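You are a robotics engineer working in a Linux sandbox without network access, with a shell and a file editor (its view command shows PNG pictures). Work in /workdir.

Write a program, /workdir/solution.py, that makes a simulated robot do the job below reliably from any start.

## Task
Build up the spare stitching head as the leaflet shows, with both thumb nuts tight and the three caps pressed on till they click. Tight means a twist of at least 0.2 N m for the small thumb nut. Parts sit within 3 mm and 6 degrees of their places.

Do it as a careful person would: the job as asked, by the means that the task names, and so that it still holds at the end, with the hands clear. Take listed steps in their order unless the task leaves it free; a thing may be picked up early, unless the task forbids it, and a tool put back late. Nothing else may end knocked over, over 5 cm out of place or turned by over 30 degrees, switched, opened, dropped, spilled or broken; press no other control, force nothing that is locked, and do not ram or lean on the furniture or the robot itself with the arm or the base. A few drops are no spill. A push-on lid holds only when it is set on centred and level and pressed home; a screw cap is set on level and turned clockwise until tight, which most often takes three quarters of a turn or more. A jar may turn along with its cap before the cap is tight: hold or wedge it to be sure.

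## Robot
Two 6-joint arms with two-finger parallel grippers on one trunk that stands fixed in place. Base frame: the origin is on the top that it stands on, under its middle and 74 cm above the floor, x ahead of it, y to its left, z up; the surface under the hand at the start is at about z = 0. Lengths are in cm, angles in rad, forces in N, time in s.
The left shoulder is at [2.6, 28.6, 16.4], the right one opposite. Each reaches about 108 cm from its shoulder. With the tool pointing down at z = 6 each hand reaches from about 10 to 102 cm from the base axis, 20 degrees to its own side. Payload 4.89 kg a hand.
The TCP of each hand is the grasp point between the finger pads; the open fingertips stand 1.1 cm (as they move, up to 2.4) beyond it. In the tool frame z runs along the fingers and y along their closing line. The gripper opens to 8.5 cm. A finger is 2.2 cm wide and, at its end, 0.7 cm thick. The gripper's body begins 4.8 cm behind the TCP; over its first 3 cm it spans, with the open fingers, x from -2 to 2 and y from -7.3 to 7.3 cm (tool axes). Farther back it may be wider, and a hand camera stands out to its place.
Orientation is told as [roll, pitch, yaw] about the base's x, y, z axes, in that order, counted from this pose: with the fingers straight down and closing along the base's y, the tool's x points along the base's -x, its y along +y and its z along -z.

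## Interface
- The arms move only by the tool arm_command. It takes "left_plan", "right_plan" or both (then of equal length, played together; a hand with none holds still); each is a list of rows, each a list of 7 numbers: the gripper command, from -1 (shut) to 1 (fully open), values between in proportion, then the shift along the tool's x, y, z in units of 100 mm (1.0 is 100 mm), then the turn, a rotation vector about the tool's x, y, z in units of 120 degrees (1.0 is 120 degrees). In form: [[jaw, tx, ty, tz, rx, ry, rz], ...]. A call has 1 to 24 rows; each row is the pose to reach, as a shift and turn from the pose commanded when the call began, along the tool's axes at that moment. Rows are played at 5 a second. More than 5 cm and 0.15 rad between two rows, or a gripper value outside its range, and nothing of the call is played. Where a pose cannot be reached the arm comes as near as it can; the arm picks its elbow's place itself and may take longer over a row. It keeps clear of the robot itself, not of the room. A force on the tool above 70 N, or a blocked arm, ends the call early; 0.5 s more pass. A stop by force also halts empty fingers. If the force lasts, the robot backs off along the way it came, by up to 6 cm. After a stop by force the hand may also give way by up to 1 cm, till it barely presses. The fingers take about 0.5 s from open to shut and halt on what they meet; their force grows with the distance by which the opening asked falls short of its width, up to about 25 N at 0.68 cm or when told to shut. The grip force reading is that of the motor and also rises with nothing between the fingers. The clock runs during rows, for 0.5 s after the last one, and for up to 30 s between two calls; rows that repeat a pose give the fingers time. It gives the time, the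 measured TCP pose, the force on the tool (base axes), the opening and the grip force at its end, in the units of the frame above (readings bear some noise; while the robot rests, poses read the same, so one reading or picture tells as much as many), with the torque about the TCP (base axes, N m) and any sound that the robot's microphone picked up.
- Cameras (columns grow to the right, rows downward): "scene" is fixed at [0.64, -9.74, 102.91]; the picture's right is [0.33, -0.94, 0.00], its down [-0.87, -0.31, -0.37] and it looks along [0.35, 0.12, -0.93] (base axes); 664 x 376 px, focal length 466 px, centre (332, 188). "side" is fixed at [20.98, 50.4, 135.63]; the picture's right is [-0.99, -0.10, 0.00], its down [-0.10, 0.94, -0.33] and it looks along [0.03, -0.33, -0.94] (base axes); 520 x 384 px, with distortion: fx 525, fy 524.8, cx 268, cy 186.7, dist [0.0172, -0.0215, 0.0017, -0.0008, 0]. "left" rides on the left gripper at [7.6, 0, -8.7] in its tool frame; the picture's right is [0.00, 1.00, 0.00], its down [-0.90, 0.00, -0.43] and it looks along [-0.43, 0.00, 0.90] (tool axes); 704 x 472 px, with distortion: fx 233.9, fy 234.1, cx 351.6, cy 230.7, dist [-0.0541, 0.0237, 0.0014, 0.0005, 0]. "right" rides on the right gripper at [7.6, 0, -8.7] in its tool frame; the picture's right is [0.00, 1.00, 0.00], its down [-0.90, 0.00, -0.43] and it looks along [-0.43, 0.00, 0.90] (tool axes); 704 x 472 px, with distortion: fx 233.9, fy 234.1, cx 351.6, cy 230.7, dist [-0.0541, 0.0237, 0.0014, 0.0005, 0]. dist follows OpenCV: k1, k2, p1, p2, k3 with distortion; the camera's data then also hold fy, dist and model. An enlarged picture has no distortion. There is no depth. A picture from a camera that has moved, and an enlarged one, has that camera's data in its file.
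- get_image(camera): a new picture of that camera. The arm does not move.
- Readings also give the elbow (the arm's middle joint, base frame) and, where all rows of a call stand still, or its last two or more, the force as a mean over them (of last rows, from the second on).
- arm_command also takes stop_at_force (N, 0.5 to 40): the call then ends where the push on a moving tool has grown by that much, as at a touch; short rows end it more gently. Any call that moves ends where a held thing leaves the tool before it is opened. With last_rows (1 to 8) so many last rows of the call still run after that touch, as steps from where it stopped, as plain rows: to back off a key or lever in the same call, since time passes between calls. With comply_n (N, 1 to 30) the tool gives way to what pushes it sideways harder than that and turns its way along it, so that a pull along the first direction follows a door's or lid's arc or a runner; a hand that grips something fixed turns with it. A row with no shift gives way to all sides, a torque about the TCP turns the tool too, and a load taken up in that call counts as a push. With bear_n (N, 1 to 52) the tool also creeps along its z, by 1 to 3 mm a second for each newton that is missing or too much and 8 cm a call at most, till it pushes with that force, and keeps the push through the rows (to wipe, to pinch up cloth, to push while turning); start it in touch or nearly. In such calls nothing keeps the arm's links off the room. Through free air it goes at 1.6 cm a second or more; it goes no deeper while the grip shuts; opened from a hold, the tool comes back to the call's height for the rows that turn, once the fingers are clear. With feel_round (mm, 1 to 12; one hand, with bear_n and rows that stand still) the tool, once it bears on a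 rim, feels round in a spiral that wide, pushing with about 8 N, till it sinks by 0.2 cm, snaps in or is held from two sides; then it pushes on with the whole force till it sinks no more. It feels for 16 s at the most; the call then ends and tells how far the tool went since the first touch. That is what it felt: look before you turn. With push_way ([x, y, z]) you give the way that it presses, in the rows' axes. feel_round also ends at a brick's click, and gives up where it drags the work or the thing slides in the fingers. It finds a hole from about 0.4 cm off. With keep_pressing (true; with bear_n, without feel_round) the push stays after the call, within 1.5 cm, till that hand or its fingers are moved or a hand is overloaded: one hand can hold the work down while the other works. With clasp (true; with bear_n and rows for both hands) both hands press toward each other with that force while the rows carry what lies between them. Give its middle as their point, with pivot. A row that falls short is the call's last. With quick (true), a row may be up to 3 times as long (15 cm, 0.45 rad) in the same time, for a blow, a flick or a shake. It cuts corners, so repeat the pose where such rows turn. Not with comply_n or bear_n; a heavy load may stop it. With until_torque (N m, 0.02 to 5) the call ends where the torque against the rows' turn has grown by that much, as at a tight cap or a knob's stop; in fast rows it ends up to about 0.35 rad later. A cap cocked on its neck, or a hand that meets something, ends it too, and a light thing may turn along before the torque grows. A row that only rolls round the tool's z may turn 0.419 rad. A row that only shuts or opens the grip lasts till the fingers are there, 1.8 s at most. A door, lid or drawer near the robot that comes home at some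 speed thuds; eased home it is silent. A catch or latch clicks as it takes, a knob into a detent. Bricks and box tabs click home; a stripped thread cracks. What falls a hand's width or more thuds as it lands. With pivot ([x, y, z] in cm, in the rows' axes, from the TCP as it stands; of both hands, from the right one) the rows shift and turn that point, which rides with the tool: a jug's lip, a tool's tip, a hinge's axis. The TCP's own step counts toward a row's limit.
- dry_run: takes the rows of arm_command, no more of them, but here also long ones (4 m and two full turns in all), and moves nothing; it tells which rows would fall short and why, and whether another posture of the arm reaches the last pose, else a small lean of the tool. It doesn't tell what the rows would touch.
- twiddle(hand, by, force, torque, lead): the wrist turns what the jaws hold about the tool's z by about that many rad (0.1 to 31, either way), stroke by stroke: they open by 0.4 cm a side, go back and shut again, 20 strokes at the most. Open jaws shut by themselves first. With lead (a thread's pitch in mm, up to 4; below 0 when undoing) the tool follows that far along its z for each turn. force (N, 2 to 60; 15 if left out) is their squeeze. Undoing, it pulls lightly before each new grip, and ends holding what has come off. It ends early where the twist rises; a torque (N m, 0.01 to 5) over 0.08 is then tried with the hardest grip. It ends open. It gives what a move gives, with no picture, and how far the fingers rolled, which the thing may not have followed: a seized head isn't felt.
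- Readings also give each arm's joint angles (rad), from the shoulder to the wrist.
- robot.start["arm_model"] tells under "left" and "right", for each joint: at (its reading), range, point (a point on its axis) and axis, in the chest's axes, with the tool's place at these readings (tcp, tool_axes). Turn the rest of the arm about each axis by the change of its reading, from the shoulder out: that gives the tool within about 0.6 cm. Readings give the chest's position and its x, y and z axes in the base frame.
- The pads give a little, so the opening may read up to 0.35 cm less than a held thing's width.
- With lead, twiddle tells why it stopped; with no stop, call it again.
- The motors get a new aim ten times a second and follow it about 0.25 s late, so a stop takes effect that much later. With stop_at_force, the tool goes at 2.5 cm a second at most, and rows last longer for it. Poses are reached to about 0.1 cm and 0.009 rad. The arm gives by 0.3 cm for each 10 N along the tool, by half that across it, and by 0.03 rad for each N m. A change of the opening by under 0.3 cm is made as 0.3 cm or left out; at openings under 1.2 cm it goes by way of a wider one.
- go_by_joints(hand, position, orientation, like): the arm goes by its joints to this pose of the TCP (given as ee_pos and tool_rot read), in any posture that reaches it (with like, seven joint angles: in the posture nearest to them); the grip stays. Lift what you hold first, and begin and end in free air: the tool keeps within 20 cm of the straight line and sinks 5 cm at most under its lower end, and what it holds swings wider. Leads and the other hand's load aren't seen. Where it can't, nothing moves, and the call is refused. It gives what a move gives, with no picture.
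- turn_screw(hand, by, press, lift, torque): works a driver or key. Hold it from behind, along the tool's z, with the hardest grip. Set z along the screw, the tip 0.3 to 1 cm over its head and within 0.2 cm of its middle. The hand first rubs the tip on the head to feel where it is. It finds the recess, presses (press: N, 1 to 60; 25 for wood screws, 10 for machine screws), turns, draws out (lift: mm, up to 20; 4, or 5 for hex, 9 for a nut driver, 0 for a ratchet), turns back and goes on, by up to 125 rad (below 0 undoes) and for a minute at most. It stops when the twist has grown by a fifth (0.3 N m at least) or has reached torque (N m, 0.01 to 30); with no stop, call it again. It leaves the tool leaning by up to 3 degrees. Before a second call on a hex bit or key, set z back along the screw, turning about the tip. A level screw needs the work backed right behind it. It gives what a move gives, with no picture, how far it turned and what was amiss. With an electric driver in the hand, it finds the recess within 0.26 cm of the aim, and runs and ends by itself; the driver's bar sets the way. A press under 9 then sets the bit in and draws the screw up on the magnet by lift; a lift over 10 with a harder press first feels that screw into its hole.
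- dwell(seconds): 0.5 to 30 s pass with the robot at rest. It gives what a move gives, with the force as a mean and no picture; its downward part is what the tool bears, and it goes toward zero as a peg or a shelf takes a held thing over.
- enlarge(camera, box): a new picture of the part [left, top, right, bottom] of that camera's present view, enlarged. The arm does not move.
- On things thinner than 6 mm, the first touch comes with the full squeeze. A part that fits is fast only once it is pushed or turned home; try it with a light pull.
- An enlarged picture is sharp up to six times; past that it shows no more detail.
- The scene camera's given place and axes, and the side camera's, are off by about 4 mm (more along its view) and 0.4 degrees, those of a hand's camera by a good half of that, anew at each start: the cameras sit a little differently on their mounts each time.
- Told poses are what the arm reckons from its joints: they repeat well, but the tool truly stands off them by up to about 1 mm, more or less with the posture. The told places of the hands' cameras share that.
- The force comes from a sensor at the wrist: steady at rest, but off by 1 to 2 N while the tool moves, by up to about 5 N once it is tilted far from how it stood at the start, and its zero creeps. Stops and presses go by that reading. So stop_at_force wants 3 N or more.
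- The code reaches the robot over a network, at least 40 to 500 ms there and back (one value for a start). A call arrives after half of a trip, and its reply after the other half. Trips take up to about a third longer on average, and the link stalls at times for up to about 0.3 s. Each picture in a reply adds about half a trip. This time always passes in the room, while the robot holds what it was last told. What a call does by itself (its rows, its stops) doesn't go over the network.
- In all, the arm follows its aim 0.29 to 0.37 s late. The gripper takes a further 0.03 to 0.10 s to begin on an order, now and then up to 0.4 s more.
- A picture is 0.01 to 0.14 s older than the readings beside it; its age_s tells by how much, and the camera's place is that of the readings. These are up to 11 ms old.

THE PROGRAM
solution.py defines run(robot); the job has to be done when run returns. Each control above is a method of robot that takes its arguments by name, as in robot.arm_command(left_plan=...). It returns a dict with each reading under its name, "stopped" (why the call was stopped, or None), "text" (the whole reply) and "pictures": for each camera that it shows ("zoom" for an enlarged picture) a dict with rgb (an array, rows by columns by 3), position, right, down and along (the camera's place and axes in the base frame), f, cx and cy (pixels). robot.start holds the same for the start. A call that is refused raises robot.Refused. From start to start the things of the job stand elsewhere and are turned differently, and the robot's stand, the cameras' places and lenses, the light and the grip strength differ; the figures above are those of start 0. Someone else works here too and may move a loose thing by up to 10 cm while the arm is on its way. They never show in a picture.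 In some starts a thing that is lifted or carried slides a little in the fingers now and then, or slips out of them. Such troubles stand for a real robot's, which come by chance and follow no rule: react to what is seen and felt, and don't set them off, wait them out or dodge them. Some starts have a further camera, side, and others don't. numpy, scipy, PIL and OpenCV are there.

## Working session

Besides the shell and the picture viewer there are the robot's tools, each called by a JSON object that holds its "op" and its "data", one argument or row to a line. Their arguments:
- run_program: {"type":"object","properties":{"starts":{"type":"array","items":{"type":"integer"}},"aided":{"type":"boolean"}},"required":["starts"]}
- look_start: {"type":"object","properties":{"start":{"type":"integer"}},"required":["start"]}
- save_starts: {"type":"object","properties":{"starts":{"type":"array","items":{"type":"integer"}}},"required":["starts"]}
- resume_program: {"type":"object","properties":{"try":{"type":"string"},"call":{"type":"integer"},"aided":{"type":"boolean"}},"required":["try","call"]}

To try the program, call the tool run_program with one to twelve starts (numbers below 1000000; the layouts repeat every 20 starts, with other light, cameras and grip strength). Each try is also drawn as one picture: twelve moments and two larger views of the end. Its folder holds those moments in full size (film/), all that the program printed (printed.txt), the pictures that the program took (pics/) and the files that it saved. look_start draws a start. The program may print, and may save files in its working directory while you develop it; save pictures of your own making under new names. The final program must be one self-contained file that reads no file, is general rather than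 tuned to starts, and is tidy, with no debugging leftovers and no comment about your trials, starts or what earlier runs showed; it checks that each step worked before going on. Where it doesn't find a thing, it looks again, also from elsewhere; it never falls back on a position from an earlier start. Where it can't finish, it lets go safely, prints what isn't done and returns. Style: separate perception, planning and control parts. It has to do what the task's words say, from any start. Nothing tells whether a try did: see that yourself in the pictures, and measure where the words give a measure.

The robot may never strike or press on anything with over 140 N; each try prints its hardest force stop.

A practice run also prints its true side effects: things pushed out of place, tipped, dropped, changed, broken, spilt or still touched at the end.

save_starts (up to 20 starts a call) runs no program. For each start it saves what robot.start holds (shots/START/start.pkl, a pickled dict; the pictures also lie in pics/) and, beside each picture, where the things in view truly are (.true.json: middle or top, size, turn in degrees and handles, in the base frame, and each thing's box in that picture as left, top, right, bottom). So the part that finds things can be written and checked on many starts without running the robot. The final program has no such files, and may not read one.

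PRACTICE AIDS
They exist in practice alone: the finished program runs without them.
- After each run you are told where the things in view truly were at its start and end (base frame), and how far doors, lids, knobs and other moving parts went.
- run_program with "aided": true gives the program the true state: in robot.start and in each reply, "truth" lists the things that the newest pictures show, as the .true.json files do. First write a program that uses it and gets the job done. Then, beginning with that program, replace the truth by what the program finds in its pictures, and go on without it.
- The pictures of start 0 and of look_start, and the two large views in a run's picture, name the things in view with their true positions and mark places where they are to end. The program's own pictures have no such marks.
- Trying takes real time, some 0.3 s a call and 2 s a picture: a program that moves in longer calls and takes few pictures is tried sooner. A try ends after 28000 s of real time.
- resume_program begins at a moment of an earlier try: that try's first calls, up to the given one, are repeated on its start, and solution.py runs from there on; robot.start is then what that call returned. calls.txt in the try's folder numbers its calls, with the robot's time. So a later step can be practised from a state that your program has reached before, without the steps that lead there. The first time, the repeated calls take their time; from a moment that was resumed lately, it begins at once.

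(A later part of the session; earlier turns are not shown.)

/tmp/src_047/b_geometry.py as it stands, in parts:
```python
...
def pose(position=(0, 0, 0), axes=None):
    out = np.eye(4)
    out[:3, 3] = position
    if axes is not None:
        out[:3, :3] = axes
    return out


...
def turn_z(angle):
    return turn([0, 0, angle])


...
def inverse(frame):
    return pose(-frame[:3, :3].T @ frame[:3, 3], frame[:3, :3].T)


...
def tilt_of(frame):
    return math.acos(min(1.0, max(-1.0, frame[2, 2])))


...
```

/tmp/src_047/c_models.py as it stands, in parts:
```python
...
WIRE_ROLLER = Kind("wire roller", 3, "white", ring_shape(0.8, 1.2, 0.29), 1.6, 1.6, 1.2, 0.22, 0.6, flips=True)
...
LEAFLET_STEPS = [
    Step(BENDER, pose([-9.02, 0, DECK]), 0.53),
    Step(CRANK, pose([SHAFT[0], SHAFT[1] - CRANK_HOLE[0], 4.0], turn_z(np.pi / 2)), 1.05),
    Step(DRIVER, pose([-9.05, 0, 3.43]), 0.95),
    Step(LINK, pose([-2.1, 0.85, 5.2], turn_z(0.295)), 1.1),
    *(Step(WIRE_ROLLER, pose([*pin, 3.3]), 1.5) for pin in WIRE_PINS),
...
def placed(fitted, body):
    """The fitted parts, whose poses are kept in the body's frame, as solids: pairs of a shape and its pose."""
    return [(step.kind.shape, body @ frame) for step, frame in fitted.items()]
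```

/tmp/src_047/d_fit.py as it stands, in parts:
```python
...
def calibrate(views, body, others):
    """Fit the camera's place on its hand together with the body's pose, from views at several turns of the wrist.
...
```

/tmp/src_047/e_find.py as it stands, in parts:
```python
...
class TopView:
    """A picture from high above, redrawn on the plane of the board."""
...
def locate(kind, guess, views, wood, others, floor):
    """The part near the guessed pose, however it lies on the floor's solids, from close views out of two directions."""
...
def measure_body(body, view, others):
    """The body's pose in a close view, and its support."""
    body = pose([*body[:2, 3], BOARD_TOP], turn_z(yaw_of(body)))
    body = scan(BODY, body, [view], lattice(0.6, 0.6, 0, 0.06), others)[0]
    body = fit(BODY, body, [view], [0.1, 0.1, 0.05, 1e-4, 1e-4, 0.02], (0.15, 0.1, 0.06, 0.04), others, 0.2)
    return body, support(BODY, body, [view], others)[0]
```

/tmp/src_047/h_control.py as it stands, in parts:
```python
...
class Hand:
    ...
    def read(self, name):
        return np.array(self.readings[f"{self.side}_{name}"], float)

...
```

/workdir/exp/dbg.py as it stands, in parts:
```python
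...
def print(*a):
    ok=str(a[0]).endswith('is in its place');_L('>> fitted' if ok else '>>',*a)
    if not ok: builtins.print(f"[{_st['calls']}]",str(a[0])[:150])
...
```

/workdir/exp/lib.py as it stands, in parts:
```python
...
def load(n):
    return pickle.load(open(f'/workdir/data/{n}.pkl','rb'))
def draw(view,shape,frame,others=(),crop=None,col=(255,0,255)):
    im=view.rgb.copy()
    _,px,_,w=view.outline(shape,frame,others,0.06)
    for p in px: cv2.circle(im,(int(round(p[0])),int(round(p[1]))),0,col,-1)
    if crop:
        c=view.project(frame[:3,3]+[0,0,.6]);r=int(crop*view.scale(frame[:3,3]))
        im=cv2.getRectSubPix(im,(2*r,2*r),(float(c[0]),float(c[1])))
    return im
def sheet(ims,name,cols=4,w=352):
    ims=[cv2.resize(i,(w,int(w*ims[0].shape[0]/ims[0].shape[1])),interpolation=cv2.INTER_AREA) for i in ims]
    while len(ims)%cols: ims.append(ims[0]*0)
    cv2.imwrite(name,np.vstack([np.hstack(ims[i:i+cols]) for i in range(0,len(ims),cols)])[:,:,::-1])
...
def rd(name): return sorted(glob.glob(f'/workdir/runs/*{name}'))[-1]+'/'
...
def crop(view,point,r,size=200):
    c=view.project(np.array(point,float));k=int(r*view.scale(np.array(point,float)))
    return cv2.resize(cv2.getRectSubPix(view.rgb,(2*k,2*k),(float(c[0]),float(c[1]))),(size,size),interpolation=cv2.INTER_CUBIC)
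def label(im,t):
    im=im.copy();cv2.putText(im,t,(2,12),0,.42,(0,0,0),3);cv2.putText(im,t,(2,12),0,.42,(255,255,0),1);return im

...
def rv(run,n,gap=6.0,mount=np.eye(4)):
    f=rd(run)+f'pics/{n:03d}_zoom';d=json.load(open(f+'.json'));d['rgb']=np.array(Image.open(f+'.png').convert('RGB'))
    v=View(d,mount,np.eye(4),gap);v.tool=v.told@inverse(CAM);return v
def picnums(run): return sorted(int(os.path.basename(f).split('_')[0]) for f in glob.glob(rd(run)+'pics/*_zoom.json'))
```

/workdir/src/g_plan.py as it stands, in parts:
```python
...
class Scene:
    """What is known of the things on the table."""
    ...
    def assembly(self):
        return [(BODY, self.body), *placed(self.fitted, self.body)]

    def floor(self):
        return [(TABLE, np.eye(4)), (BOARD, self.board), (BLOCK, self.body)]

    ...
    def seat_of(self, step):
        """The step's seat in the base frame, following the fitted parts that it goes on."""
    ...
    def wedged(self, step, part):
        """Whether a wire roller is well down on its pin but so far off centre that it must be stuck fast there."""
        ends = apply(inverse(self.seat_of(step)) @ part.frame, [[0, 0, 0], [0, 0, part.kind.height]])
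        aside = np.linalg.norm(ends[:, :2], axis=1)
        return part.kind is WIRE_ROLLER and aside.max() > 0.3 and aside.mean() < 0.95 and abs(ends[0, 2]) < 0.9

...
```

```bash
cd /workdir && for s in 534 535; do R=$(ls -d runs/*047_start$s); echo == $R; ls $R; cat $R/printed.txt | head -40; done; cat src/c_models.py | sed -n 1,211p
```

```text
== runs/047_start534
calls.txt
film
film.png
pics
printed.txt
solution.py
the fingers did not get the bender bar up
no bender bar was found
the bender bar is not where it was seen
the bender bar is in its place
the crank arm is in its place
the driver bar is in its place
the drive link is in its place
the wire roller is in its place
the wire roller is in its place
the wire roller is in its place
the feed roller is in its place
the feed roller is in its place
the roller cap is in its place
the roller cap is in its place
the crank cap is in its place
the face plate is in its place
the thumb nut is in its place
the thumb nut is in its place
the wire swivel is in its place
the wire roller is in its place
the wire roller is in its place
the wire roller is in its place
the stitching head is built up
== runs/047_start535
calls.txt
film
film.png
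pics
printed.txt
solution.py
the left hand did not get there: stopped in row 18 (left hand): the held thing left the tool; the commanded pose is now the measured one
no bender bar was found
no bender bar was found
no bender bar was found
the bender bar is in its place
the crank arm is in its place
the driver bar is in its place
the drive link is in its place
the wire roller is in its place
the wire roller is in its place
the wire roller is in its place
the right hand did not get there: stopped in row 6 (right hand): the held thing left the tool; the commanded pose is now the measured one
the feed roller is in its place
the feed roller is in its place
the roller cap is in its place
the roller cap is in its place
the crank cap is in its place
the face plate is in its place
the thumb nut is in its place
the thumb nut is in its place
the wire swivel is in its place
the wire roller is in its place
the wire roller is in its place
the wire roller is in its place
the stitching head is built up


# ======================================================================================
# Models: the gripper, the head's body and its parts (origin in the middle of the foot)
# ======================================================================================

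MAX_OPENING = 8.53
CAMERA_PLACE = (7.6, 0.0, -8.7)
BOARD_TOP = 1.2
BOARD_SIZE = (32.0, 84.0)
DECK = 3.0
LEAFLET_HEIGHT, LEAFLET_LEAN = 30.5, 0.55
STUDS = [(-11.0, 4.0), (-11.0, -4.0)]
FEED_PINS = [(6.0, 1.75), (6.0, -1.75)]
WIRE_PINS = [(12.2, -0.9), (10.2, 0.9), (14.2, 0.9)]
SHAFT = (0.7, 0.0)
CRANK_HOLE = (-0.75, 0.0)
CRANK_PIN = (0.95, 0.0)
DRIVER_PIN = (4.12, 0.0)


def finger_reach(gap):
    """How far the fingertips stand beyond the TCP at this opening."""
    return math.sqrt(5.75 ** 2 - (3.7 - (MAX_OPENING - gap) / 2) ** 2) - 3.32


def gripper_shape(gap):
    """Fingers, linkage and palm in the tool frame."""
    tip, pad = finger_reach(gap), gap / 2
    shape = Shape()
    for inner, outer, half, z0, z1 in ((pad, pad + 0.75, 1.1, tip - 1.4, tip),
                                       (pad, pad + 1.5, 1.1, tip - 3.75, tip - 1.4),
                                       (pad, pad + 3.2, 1.4, -4.8, tip - 3.3),
                                       (min(pad, 1.0), pad + 1.6, 2.0, -4.8, tip - 3.9)):
        shape.box(-half, half, inner, outer, z0, z1).box(-half, half, -outer, -inner, z0, z1)
    span = 6.4 + 0.9 * gap / MAX_OPENING
    return shape.box(-2.0, 2.0, -span, span, -7.8, -4.8).cylinder(0, 0, 4.2, -20.0, -6.3)


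@functools.cache
def gripper_points(gap):
    """Points on the gripper and its camera, close together on the fingers."""
    fine, coarse = gripper_shape(gap).skin(0.38), gripper_shape(gap).box(4.0, 9.7, -1.7, 1.7, -11.8, -8.0).skin(1.3)
    return np.vstack([fine[fine[:, 2] > -1.0], coarse[coarse[:, 2] <= -1.0]])


def body_shape():
    shape = Shape()
    shape.boxes += BLOCK.boxes
    for x0, x1, y0, y1 in ((-15.1, -2.95, 1.675, 2.66), (-15.1, -2.95, -2.66, -1.675),
                           (-15.1, -14.6, -1.7, 1.7), (-3.45, -2.95, -1.7, 1.7)):
        shape.box(x0, x1, y0, y1, 3.0, 3.53, top=0, sides=0, foot=0)
    shape.rectangle(-15.09, -2.95, -2.655, 2.655, 3.53, 0.5).rectangle(-14.585, -3.445, -1.675, 1.675, 3.53, 0.5)
    shape.rectangle(-1.5, 3.5, -4.8, -3.4, 3.0)
    for x, y in STUDS:
        shape.cylinder(x, y, 0.8, 3.0, 5.25, foot=0).cylinder(x, y, 0.295, 5.25, 7.5, top=0, foot=0)
        shape.circle(x, y, 0.2, 7.6).circle(-5.0, 1.1 * y, 0.51, 3.04).circle(14.3, 1.1 * y, 0.51, 3.04)
    for x, y in FEED_PINS:
        shape.cylinder(x, y, 0.9, 3.0, 3.6, foot=0).cylinder(x, y, 0.4, 3.6, 5.7, top=0, foot=0).circle(x, y, 0.3, 5.82)
    for x, y in WIRE_PINS:
        shape.cylinder(x, y, 0.5, 3.0, 3.3, foot=0).cylinder(x, y, 0.25, 3.3, 4.7, top=0, foot=0)
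        shape.circle(x, y, 0.145, 4.8)
    return shape.cylinder(*SHAFT, 1.1, 3.0, 4.0, foot=0).box(0.325, 1.075, -0.375, 0.375, 4.0, 5.12, top=0.5, foot=0)


def with_pin(shape, at, foot):
    return shape.cylinder(*at, 0.3, foot, 2.8, top=0, foot=0).circle(*at, 0.2, 2.9)


def ring_shape(radius, height, bore, bevel=0.0):
    shape = Shape().cylinder(0, 0, radius, 0, height, top=0, foot=0)
    shape.circle(0, 0, radius, bevel, 0.5).circle(0, 0, radius - bevel, height).circle(0, 0, bore, height)
    if bevel:
        shape.circle(0, 0, radius, height - bevel, 0.3)
    return shape.circle(0, 0, bore, 0)


def cap_shape(radius, bore):
    shape = Shape().cylinder(0, 0, radius, 0, 1.0, foot=1.0).cylinder(0, 0, 0.4 * radius, 1.0, 1.17, 0, 0, 0)
    return shape.circle(0, 0, bore, 0)


# Colours as ranges of log(red / green), log(blue / green) and log brightness, each less that of the board's wood.
COLOURS = {"wood": ((-0.09, -0.12, -0.7), (0.07, 0.09, 0.5)), "brown": ((0.03, -0.25, -1.3), (0.3, 0.06, -0.15)),
           "black": ((-0.22, 0.1, -2.5), (0.0, 0.4, -0.55)), "white": ((-0.12, 0.07, -0.45), (-0.01, 0.21, 0.7)),
           "steel": ((-0.24, 0.13, -0.8), (-0.03, 0.33, 0.6)), "red": ((0.5, -0.15, -1.7), (1.6, 0.4, 0.0)),
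           "yellow": ((0.0, -1.4, -1.2), (0.3, -0.45, 0.2)), "brass": ((-0.05, -0.85, -1.0), (0.2, -0.3, 0.4)),
           "orange": ((-0.12, -0.55, -1.1), (0.6, 0.08, 0.6)), "blue": ((-0.7, 0.4, -1.3), (-0.25, 1.0, 0.4)),
           "green": ((-0.85, -0.3, -1.2), (-0.25, 0.01, 0.2)), "paper": ((-0.17, -0.3, -0.9), (0.3, 0.4, 0.8))}


@dataclass(eq=False)
class Kind:
    """One sort of part."""
    name: str
    count: int
    colour: str
    shape: Shape
    length: float        # along x, across the fingers
    width: float         # along y, between the fingers
    height: float        # without a pin
    tip: float           # how high above the foot the fingertips end
    waist: float = 0.0   # for a round part: where along its axis it is held when it has to be turned over
    girth: float = 0.0   # its width there, if that is not the usual one
    flips: bool = False  # whether it is the same upside down
    pin: Shape = None    # a pin at one end, by which the two ends differ
    side: float = np.pi / 2  # how far a round part is tilted when it lies on its side

    def __post_init__(self):
        self.round, self.keyed = self.waist > 0, self.pin is not None
        self.centre = np.array([0.0, 0.0, self.height / 2])
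        self.radius = self.width / 2 if self.round else math.hypot(self.length, self.width) / 2
        self.skin = self.shape.skin(0.4)

    def posed(self, centre, axes):
        return pose(centre - axes @ self.centre, axes)

    def lying(self):
        """The ways in which it can lie on a table, as turns about y: upright, on its side, upside down."""
        return [0.0] if not self.round else [0.0, self.side] if self.flips else [0.0, self.side, np.pi]

    def rest_height(self, axes):
        """How high its centre is when it touches a table in this orientation."""
        return -((self.skin - self.centre) @ axes[2]).min()


def pierced_box(length, width, height, holes=()):
    shape = Shape().box(-length / 2, length / 2, -width / 2, width / 2, 0, height)
    for x, radius in holes:
        shape.circle(x, 0, radius, height)
    return shape


BENDER = Kind("bender bar", 1, "black", Shape().box(-5.5, 5.5, -1.6, 1.6, 0, 1.4, top=0, sides=0.2, foot=0.1)
              .rectangle(-5.47, 5.47, -1.57, 1.57, 1.4).rectangle(-5.08, 5.08, -0.73, 0.73, 1.4), 11.0, 3.2, 1.4, 0.7)
CRANK = Kind("crank arm", 1, "yellow", with_pin(pierced_box(3.68, 2.18, 1.2), CRANK_PIN, 1.2)
             .rectangle(-1.175, -0.325, -0.425, 0.425, 1.2), 3.7, 2.2, 1.2, 0.25,
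             pin=with_pin(Shape(), CRANK_PIN, 1.2))
DRIVER = Kind("driver bar", 1, "blue", with_pin(pierced_box(9.76, 1.37, 1.75), DRIVER_PIN, 1.75),
              9.78, 1.4, 1.75, 1.05, pin=with_pin(Shape(), DRIVER_PIN, 1.75))
LINK = Kind("drive link", 1, "orange", pierced_box(7.64, 1.78, 0.8, [(-2.925, 0.37), (2.925, 0.37)]),
            7.64, 1.8, 0.8, 0.12, flips=True)
PLATE = Kind("face plate", 1, "green", pierced_box(10.4, 4.4, 0.8, [(-4.0, 0.39), (4.0, 0.39), (0.0, 0.66)]),
             10.4, 4.4, 0.8, 0.12, flips=True)
WIRE_ROLLER = Kind("wire roller", 3, "white", ring_shape(0.8, 1.2, 0.29), 1.6, 1.6, 1.2, 0.22, 0.6, flips=True)
FEED_ROLLER = Kind("feed roller", 2, "steel", ring_shape(1.7, 1.4, 0.45, 0.1), 3.4, 3.4, 1.4, 0.25, 0.7, flips=True)
CRANK_CAP = Kind("crank cap", 1, "red", cap_shape(0.745, 0.33), 1.5, 1.5, 1.2, 0.25, 0.5)
ROLLER_CAP = Kind("roller cap", 2, "black", cap_shape(0.845, 0.43), 1.7, 1.7, 1.2, 0.25, 0.5)
NUT = Kind("thumb nut", 2, "brass", Shape().cylinder(0, 0, 1.288, 0.38, 1.4).cylinder(0, 0, 0.7, 0, 0.38, top=0)
           .circle(0, 0, 0.33, 1.4, 2.0).circle(0, 0, 0.33, 0, 2.0), 2.6, 2.6, 1.4, 0.45, 0.9)
SWIVEL = Kind("wire swivel", 1, "steel", Shape().cylinder(0, 0, 0.58, 0, 0.8, top=0).cylinder(0, 0, 1.0, 0.8, 1.1)
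              .cylinder(0, 0, 0.7, 1.1, 2.3, top=0, foot=0.3).circle(0, 0, 0.6, 2.4), 1.4, 1.4, 2.4, 1.3, 0.95,
              girth=2.0, side=1.78)
HOLDER = Kind("swivel's holder", 1, "brown", pierced_box(2.8, 2.8, 0.9, [(0.0, 0.66)]), 2.8, 2.8, 0.9, 0.0)
KINDS = [BENDER, CRANK, DRIVER, LINK, PLATE, WIRE_ROLLER, FEED_ROLLER, CRANK_CAP, ROLLER_CAP, NUT, SWIVEL, HOLDER]
BLOCK = pierced_box(31.0, 11.0, DECK)
BODY = body_shape()
BOARD = pierced_box(*BOARD_SIZE, BOARD_TOP)
TABLE = Shape().box(-200, 200, -200, 200, -10, 0)
SHOULDERS = Shape().cylinder(6, 42, 8.5, 0, 26).cylinder(6, -42, 8.5, 0, 26)
ROBOT = copy.deepcopy(SHOULDERS).cylinder(0, 0, 5.8, 0, 14).box(0, 7.5, -3, 3, 6, 14).box(-8, 2, -3, 3, 0, 50)


@dataclass(eq=False)
class Part:
    """A part where it was last seen."""
    kind: Kind
    frame: np.ndarray
    score: float = 0.0
    beyond: set = field(default_factory=set)  # the hands that found no way to it

    @property
    def centre(self):
        return apply(self.frame, self.kind.centre)

    @property
    def tumbled(self):
        return self.kind.round and self.frame[2, 2] < 0.98

    @property
    def solid(self):
        return self.kind.shape, self.frame


@dataclass(eq=False)
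class Step:
    """One part's place on the body."""
    kind: Kind
    seat: np.ndarray     # its pose in the body's frame
    missed: float        # the least height above the seat at which it stops when it misses its pin or pocket
    loose: float = 0.0   # the height above the seat at which it stops until it is pressed or screwed home
    finish: str = ""


LEAFLET_STEPS = [
    Step(BENDER, pose([-9.02, 0, DECK]), 0.53),
    Step(CRANK, pose([SHAFT[0], SHAFT[1] - CRANK_HOLE[0], 4.0], turn_z(np.pi / 2)), 1.05),
    Step(DRIVER, pose([-9.05, 0, 3.43]), 0.95),
    Step(LINK, pose([-2.1, 0.85, 5.2], turn_z(0.295)), 1.1),
    *(Step(WIRE_ROLLER, pose([*pin, 3.3]), 1.5) for pin in WIRE_PINS),
    *(Step(FEED_ROLLER, pose([*pin, 3.6]), 2.2) for pin in FEED_PINS),
    *(Step(ROLLER_CAP, pose([*pin, 5.03]), 0.77, 0.15, "press") for pin in FEED_PINS),
    Step(CRANK_CAP, pose([SHAFT[0], 1.7, 6.03]), 0.77, 0.15, "press"),
    Step(PLATE, pose([STUDS[0][0], 0, 5.25], turn_z(np.pi / 2)), 2.3),
    *(Step(NUT, pose([*stud, 6.05]), 1.5, 0.62, "screw") for stud in STUDS),
    Step(SWIVEL, pose([STUDS[0][0], 0, 5.25]), 0.8)]


def placed(fitted, body):
    """The fitted parts, whose poses are kept in the body's frame, as solids: pairs of a shape and its pose."""
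    return [(step.kind.shape, body @ frame) for step, frame in fitted.items()]
```

```bash
cd /workdir && cat > /tmp/d2.py <<'EOF'
exec(open('/workdir/exp/lib.py').read())
R='039_start527'
ns=picnums(R)
for n in ns[:22]+[n for n in ns if 880<n<1010]:
    d=json.load(open(rd(R)+f'pics/{n:03d}_zoom.json'))
    print(n,round(d['f']),np.round(d['position'],1),np.round(d['along'],2),[ (k,d[k]) for k in d if k in('camera','name','of')])
print(d.keys())
EOF
OMP_NUM_THREADS=1 timeout 200 python3 /tmp/d2.py; ls runs/039_start527/pics | sed -n '1,10p'
```

```text
8 640 [ 45.1 -23.9  53.2] [ 0. -0. -1.] []
11 643 [ 19.1 -17.   53. ] [ 0. -0. -1.] []
15 643 [31.  6. 53.] [ 0. -0. -1.] []
23 640 [19.  19.9 53. ] [ 0.01 -0.   -1.  ] []
26 643 [45.   7.9 53.1] [ 0.01 -0.   -1.  ] []
30 643 [47.  37.9 53.2] [ 0.01  0.   -1.  ] []
34 643 [31.  37.9 53.1] [ 0.01  0.   -1.  ] []
39 453 [39.5  4.9 23.7] [-0.42 -0.11 -0.9 ] []
43 453 [31.3  5.7 23.8] [ 0.05 -0.43 -0.9 ] []
46 453 [24.8  6.6 23.8] [ 0.42  0.08 -0.9 ] []
50 453 [32.4 -4.4 23.8] [-0.02  0.43 -0.9 ] []
61 453 [30.9 10.5 23.7] [ 0.06 -0.42 -0.9 ] []
65 453 [24.4 -2.  23.7] [ 0.43  0.   -0.9 ] []
69 453 [32.7  0.4 23.7] [-0.04  0.43 -0.9 ] []
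72 453 [39.6  2.6 23.7] [-0.43  0.03 -0.9 ] []
77 735 [50.4 22.5 22.2] [-0.36  0.23 -0.9 ] []
82 735 [39.9 20.2 22.2] [ 0.24  0.36 -0.9 ] []
97 500 [32.1  4.6 22.2] [-0.    0.43 -0.9 ] []
98 453 [32.1  4.6 22.2] [-0.    0.43 -0.9 ] []
108 736 [31.9  4.6 22.2] [ 0.    0.43 -0.9 ] []
113 736 [24.4 12.2 22.2] [ 0.43 -0.   -0.9 ] []
117 1165 [ 35.5 -12.4  22.2] [ 0.43 -0.   -0.9 ] []
882 1158 [49.3 13.5 22.2] [-0.29  0.32 -0.9 ] []
886 1158 [38.6 14.  22.2] [ 0.31  0.29 -0.9 ] []
899 1043 [26.6  8.8 22.2] [ 0.3  0.3 -0.9] []
900 454 [26.6  8.8 22.2] [ 0.3  0.3 -0.9] []
908 1159 [26.5  8.7 24.4] [ 0.31  0.3  -0.9 ] []
912 1159 [37.2  8.6 24.3] [-0.31  0.31 -0.9 ] []
916 453 [ 36.2 -14.4  22.2] [-0.3   0.31 -0.9 ] []
920 1159 [ 36.4 -14.5  22.2] [-0.3   0.31 -0.9 ] []
924 1159 [ 25.7 -14.3  22.2] [ 0.3  0.3 -0.9] []
928 1159 [ 25.6 -14.4  22.2] [ 0.3  0.3 -0.9] []
932 1159 [25.5 -3.7 22.2] [ 0.31 -0.31 -0.9 ] []
945 643 [ 45.1 -24.2  53. ] [ 0.    0.01 -1.  ] []
948 643 [ 19.1 -17.1  53. ] [ 0.  0. -1.] []
951 643 [31.   6.  53.1] [ 0.  0. -1.] []
957 643 [19.  20.  53.1] [ 0. -0. -1.] []
960 643 [45.  8. 53.] [ 0. -0. -1.] []
963 643 [47.  38.  53.1] [ 0. -0. -1.] []
966 640 [31.  37.9 53.1] [ 0. -0. -1.] []
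970 1158 [ 25.3 -10.2  22.2] [ 0.43  0.   -0.9 ] []
974 1158 [32.8 -2.7 22.2] [ 0.   -0.43 -0.9 ] []
986 640 [14.9 13.  53.1] [ 0. -0. -1.] []
989 643 [41.   1.  53.1] [ 0. -0. -1.] []
993 640 [43.  30.9 53.1] [ 0. -0. -1.] []
996 643 [27.  30.9 53.1] [ 0. -0. -1.] []
1002 640 [ 41. -31.  53.] [ 0.01  0.   -1.  ] []
1005 643 [ 15. -24.  53.] [ 0.01  0.   -1.  ] []
1008 643 [27.1 -1.  53.2] [ 0.  0. -1.] []
dict_keys(['position', 'right', 'down', 'along', 'f', 'cx', 'cy', 'age_s'])
000_left.json
000_left.png
000_right.json
000_right.png
000_scene.json
000_scene.png
000_side.json
000_side.png
008_zoom.json
008_zoom.png
```

```bash
cd /workdir && cat > /tmp/d3.py <<'EOF'
exec(open('/workdir/exp/lib.py').read())
R='039_start527'
body=pose([32.1,3.0,1.2],turn_z(-np.pi/2))
ims=[]
for name,cal,wn in (('left',(39,43,46,50),(957,960,963,966)),('right',(61,65,69,72),(945,948,951))):
    a,b,m=calibrate([rv(R,n,8.53) for n in cal],body,[])
    wood=np.median([TopView(rv(R,n,8.53,m)).wood for n in wn],0)
    s=Scene();s.body=b;s.board=pose([37,3,0]);st=LEAFLET_STEPS[4];s.fitted={x:x.seat for x in LEAFLET_STEPS if x is not st}
    s.body,borne=measure_body(b,rv(R,916,6,m),placed(s.fitted,b))
    print(name,'agreement',round(a,2),'body',b[:3,3],s.body[:3,3],round(borne,2))
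    for pair in ((920,924),(928,932),(970,974)):
        vs=[rv(R,n,6,m) for n in pair]
        p=locate(WIRE_ROLLER,s.seat_of(st),vs,wood,s.assembly(),s.floor())
        off=inverse(s.seat_of(st))@p.frame
        print('  ',pair,off[:3,3],'tilt',round(tilt_of(off),2),round(p.score,2),s.wedged(st,p))
        if name=='right':
            for v in vs:
                v2=copy.copy(v); v2.rgb=draw(v,WIRE_ROLLER.shape,p.frame)
                ims+= [label(crop(v,p.centre,2.5,300),str(pair)),crop(v2,p.centre,2.5,300)]
sheet(ims,'/tmp/w527.png',4,300)
EOF
OMP_NUM_THREADS=1 timeout 400 python3 /tmp/d3.py
```

```text
left agreement 0.84 body [32.04  2.94  1.2 ] [31.58  3.26  1.21] 0.48
   (920, 924) [0.65 0.28 0.71] tilt 0.0 0.62 True
   (928, 932) [0.21 0.68 0.6 ] tilt 0.0 0.63 True
   (970, 974) [1.25 2.32 0.27] tilt 0.0 0.94 False
right agreement 0.84 body [31.97  3.11  1.2 ] [32.02  3.1   1.19] 0.69
   (920, 924) [0.45 0.17 0.27] tilt 0.0 0.66 True
   (928, 932) [0.44 0.18 0.25] tilt 0.0 0.94 True
   (970, 974) [1.46 1.36 0.31] tilt 0.69 0.34 False
```

View /tmp/w527.png

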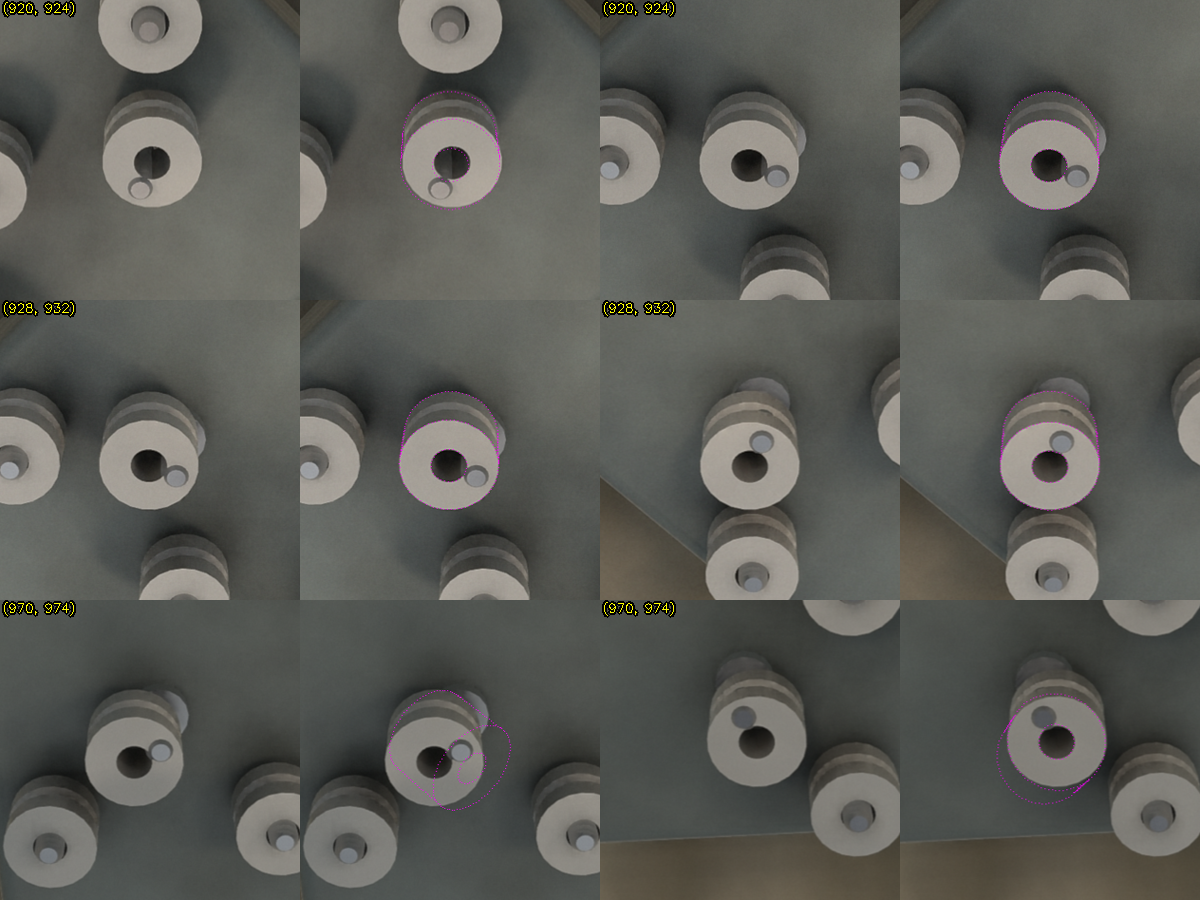

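```bash
cd /workdir && cat > /tmp/d4.py <<'EOF'
exec(open('/workdir/exp/lib.py').read())
for R in ('047_start534','047_start535'):
    ns=picnums(R); ims=[]
    for n in ns[:60]:
        d=json.load(open(rd(R)+f'pics/{n:03d}_zoom.json'))
        if abs(d['f']-453)<20: continue
        im=np.array(Image.open(rd(R)+f'pics/{n:03d}_zoom.png').convert('RGB'))
        ims.append(label(cv2.resize(im,(300,201),interpolation=cv2.INTER_AREA),f"{n} {np.round(d['position'][:2])}"))
    sheet(ims[:42],f'/tmp/b{R[-3:]}.png',6,300)
EOF
OMP_NUM_THREADS=1 timeout 400 python3 /tmp/d4.py
```

```text
(no output)
```

View /tmp/b534.png

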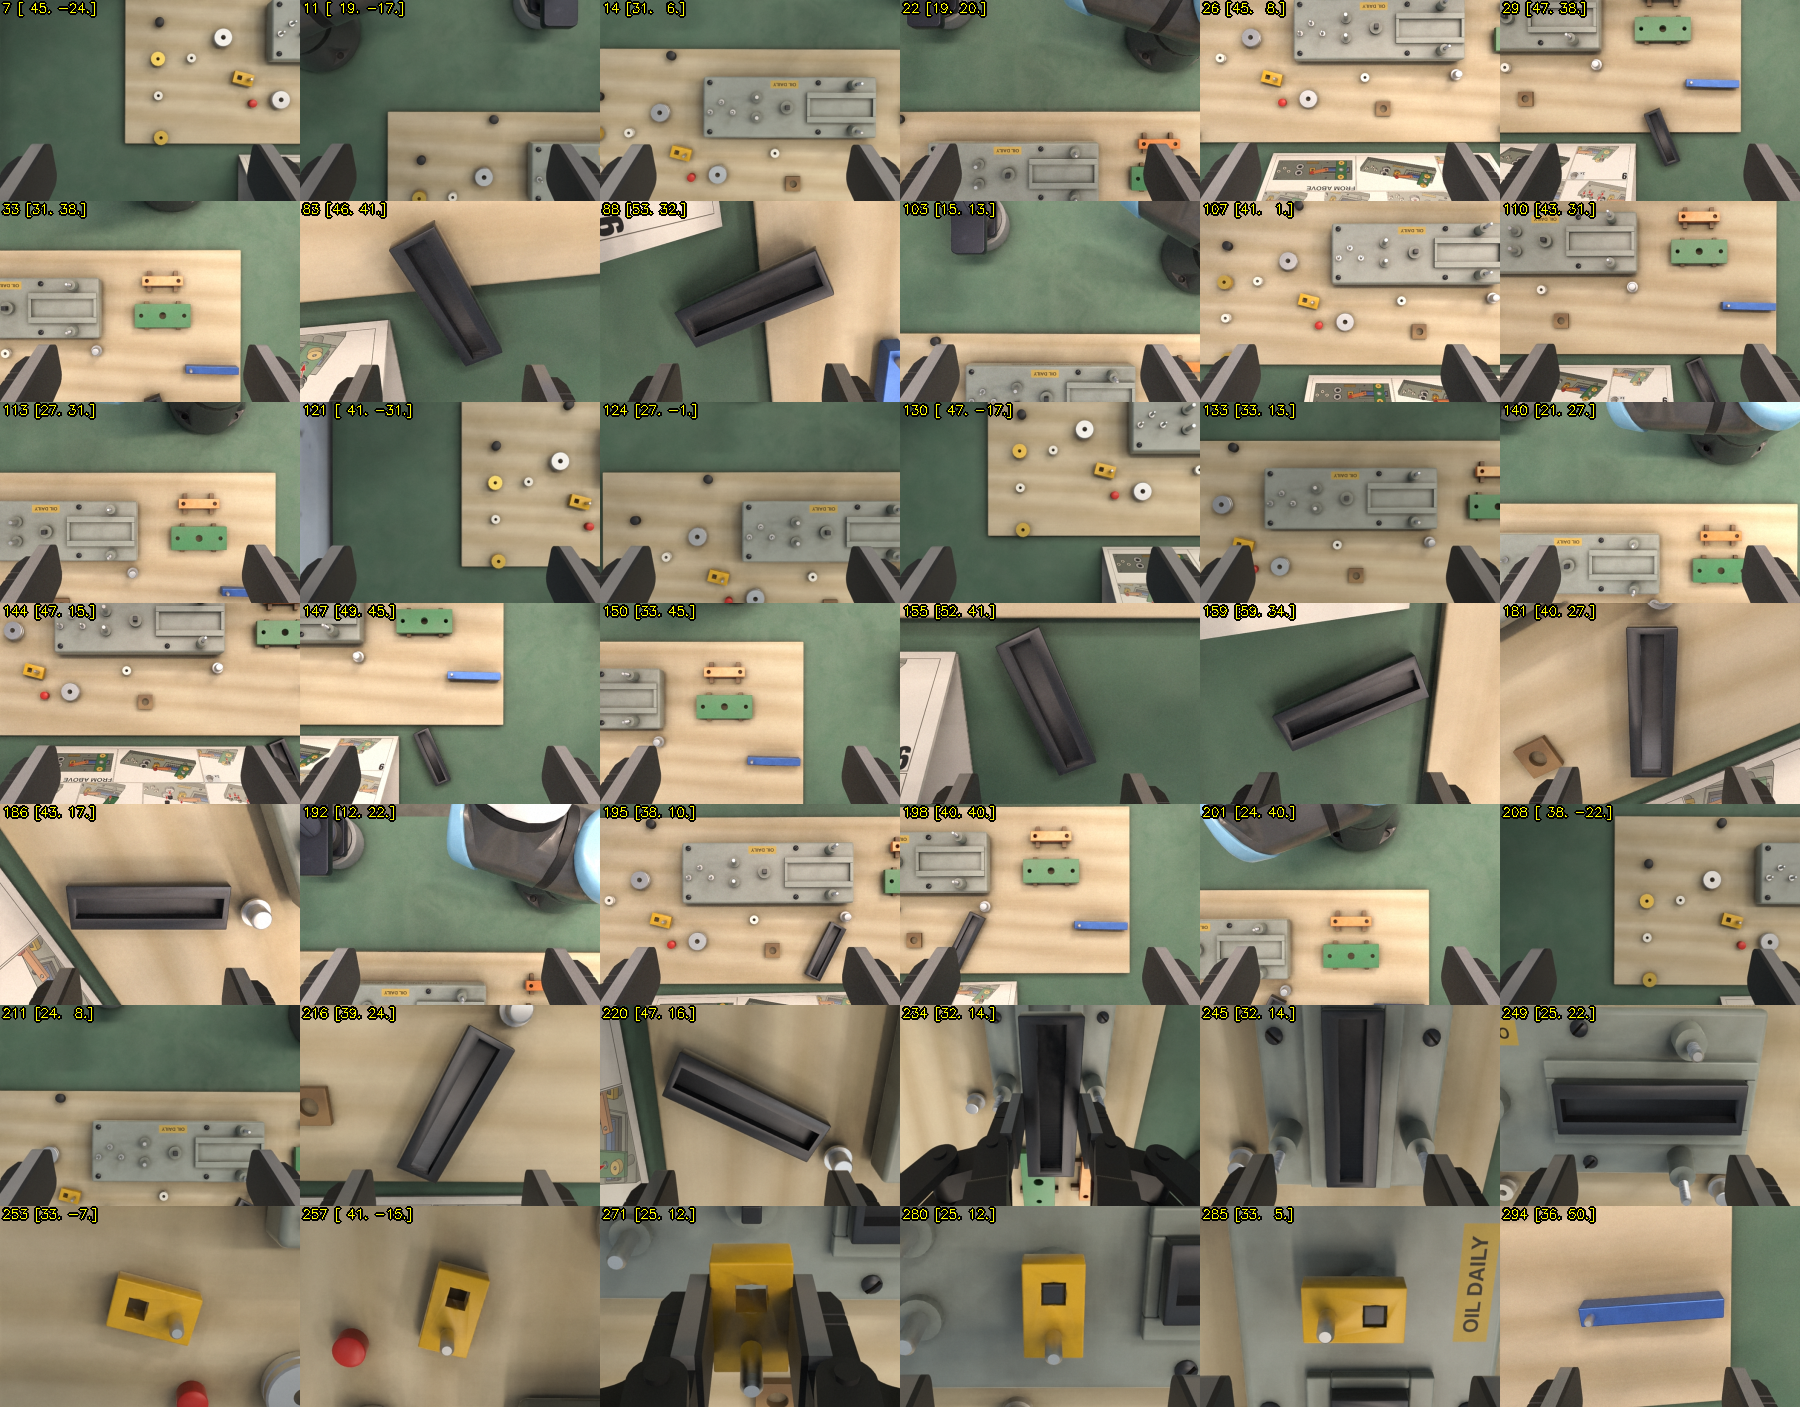

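View /tmp/b535.png

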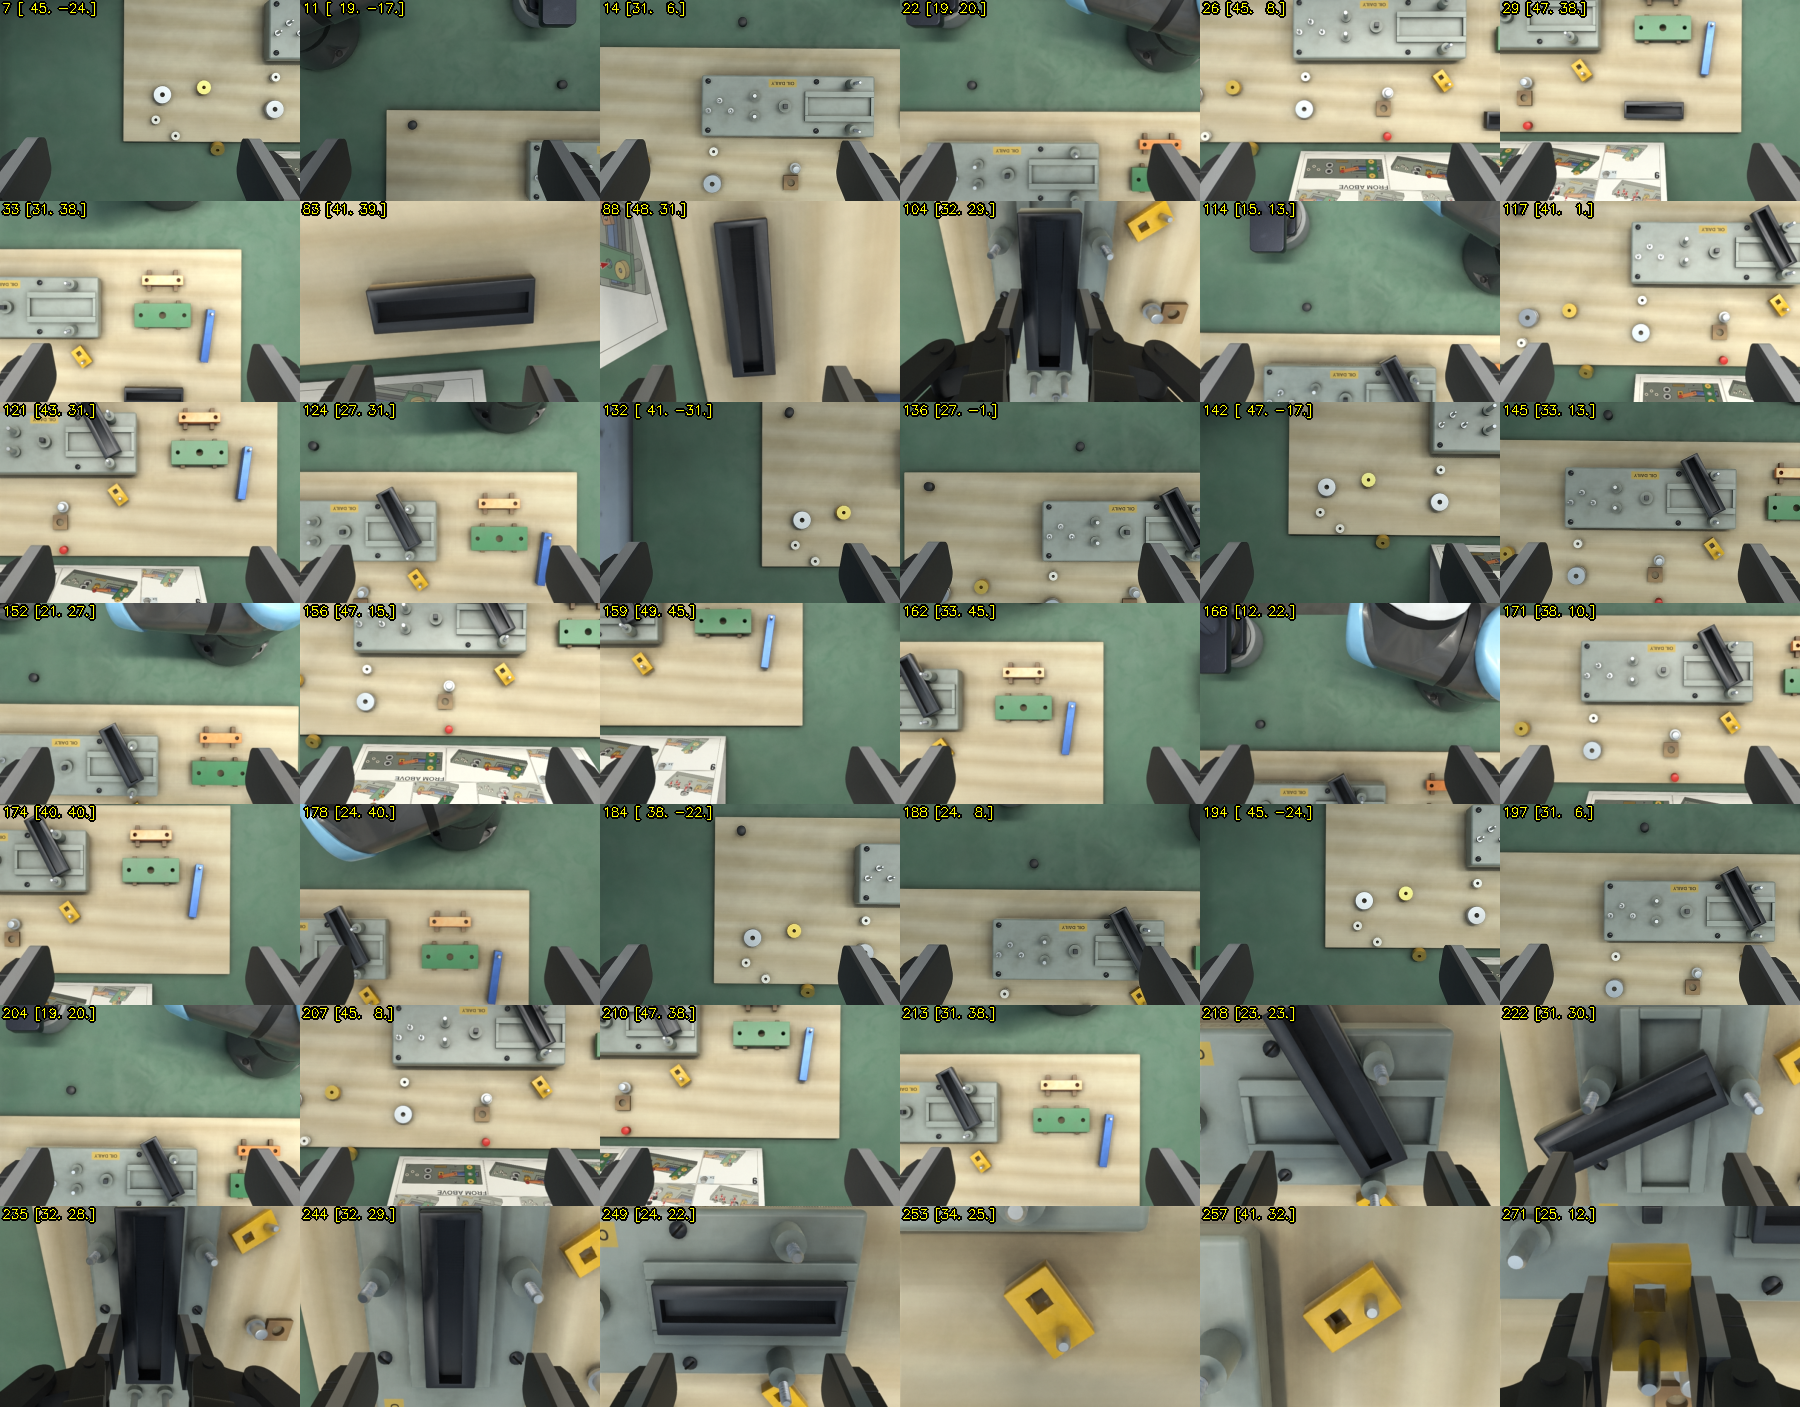

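```bash
cd /workdir && cmp solution.py /tmp/solution_047.py && echo "solution unchanged" && cmp solution.py runs/047_start530/solution.py && echo "same as tested"
for d in runs/*; do
  if ! grep -q "truth" $d/solution.py 2>/dev/null; then echo "$(basename $d) | $(md5sum < $d/solution.py | cut -c1-6) | $(wc -l < $d/calls.txt) calls | $(tail -1 $d/printed.txt | cut -c1-90)"; fi
done
echo; for d in runs/047_*; do echo "$(basename $d): drops $(grep -c 'left the' $d/printed.txt) missed $(grep -c 'did not get the .* up\|met something' $d/printed.txt) other: $(grep -v 'in its place\|built up\|left the\|did not get the .* up' $d/printed.txt | sort | uniq -c | tr '\n' ';')"; done
```

```text
solution unchanged
same as tested
003_start0 | ad1ad9 | 29 calls | 
006_start0 | 3bc6c2 | 273 calls | left (27, 19, 9) ........
007_start0 | e08ed7 | 137 calls | l (10, 0) bbbb; l (5, -11) ..j.; l (5, -21) oooo; l (13, -19) ..j.; l (15, -30) ooo.; l (1
025_start311 | 59b596 | 514 calls | 18 [44.05 11.33 20.1 ] [] [1.049, 0.021, 0.0, 0.707, 0.73, 1.571, 0.003]
039_start520 | 52c531 | 788 calls | the stitching head is built up
039_start521 | 52c531 | 773 calls | the stitching head is built up
039_start522 | 52c531 | 728 calls | the stitching head is built up
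039_start523 | 52c531 | 735 calls | the stitching head is built up
039_start524 | 52c531 | 739 calls | the stitching head is built up
039_start525 | 52c531 | 1939 calls | not done: face plate, thumb nut, thumb nut, wire swivel
039_start526 | 52c531 | 794 calls | the stitching head is built up
039_start527 | 52c531 | 1173 calls | not done: wire roller
039_start528 | 52c531 | 696 calls | the stitching head is built up
039_start529 | 52c531 | 702 calls | the stitching head is built up
040_start527 | 135015 | 477 calls | {'time': 866.0, 'right_ee_pos': [12.84, -3.19, 64.0], 'right_tool_rot': [-0.003, 0.001, 1.
041_start527 | 441837 | 491 calls | {'time': 899.7, 'left_ee_pos': [39.02, -15.84, 13.56], 'left_tool_rot': [0.178, -0.516, -0
042_start527 | 441837 | 503 calls | {'time': 918.5, 'left_ee_pos': [24.52, -21.52, 12.46], 'left_tool_rot': [-0.871, 0.613, 2.
043_start527 | 441837 | 508 calls | {'time': 924.2, 'left_ee_pos': [24.43, -21.5, 12.45], 'left_tool_rot': [0.644, 0.855, -2.0
047_start530 | 1d847c | 770 calls | the stitching head is built up
047_start531 | 1d847c | 752 calls | the stitching head is built up
047_start532 | 1d847c | 735 calls | the stitching head is built up
047_start533 | 1d847c | 856 calls | the stitching head is built up
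047_start534 | 1d847c | 829 calls | the stitching head is built up
047_start535 | 1d847c | 867 calls | the stitching head is built up
047_start536 | 1d847c | 907 calls | the stitching head is built up
047_start537 | 1d847c | 699 calls | the stitching head is built up
047_start538 | 1d847c | 751 calls | the stitching head is built up
047_start539 | 1d847c | 838 calls | the stitching head is built up

047_start530: drops 0 missed 1 other: 
047_start531: drops 0 missed 0 other: 
047_start532: drops 0 missed 1 other: 
047_start533: drops 0 missed 1 other: 
047_start534: drops 0 missed 1 other:       1 no bender bar was found;      1 the bender bar is not where it was seen;
047_start535: drops 2 missed 0 other:       3 no bender bar was found;
047_start536: drops 0 missed 0 other: 
047_start537: drops 0 missed 0 other: 
047_start538: drops 0 missed 1 other: 
047_start539: drops 3 missed 0 other: 
```

```bash
cd /workdir && cat runs/047_start539/printed.txt; echo; head -3 runs/047_start539/calls.txt; ls runs/047_start539/film; python3 -m py_compile solution.py && echo compiles; grep -n "open(\|truth\|pickle" solution.py
```

```text
the bender bar is in its place
the crank arm is in its place
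the driver bar is in its place
the drive link is in its place
the wire roller is in its place
the wire roller is in its place
the wire roller is in its place
the feed roller is in its place
the left hand did not get there: stopped in row 7 (left hand): the held thing left the tool; the commanded pose is now the measured one
the feed roller is in its place
the roller cap is in its place
the roller cap is in its place
the crank cap is in its place
the left hand did not get there: stopped in row 8 (left hand): the held thing left the tool; the commanded pose is now the measured one
the face plate has left the fingers
the face plate is in its place
the thumb nut is in its place
the thumb nut is in its place
the wire swivel is in its place
the wire roller is in its place
the wire roller is in its place
the wire roller is in its place
the stitching head is built up

1 1.7 s arm_command
2 3.4 s arm_command
3 7.4 s arm_command
00_0s.png
01_39s.png
02_85s.png
03_166s.png
04_244s.png
05_343s.png
06_475s.png
07_663s.png
08_869s.png
09_1092s.png
10_1294s.png
11_1479s.png
compiles
```

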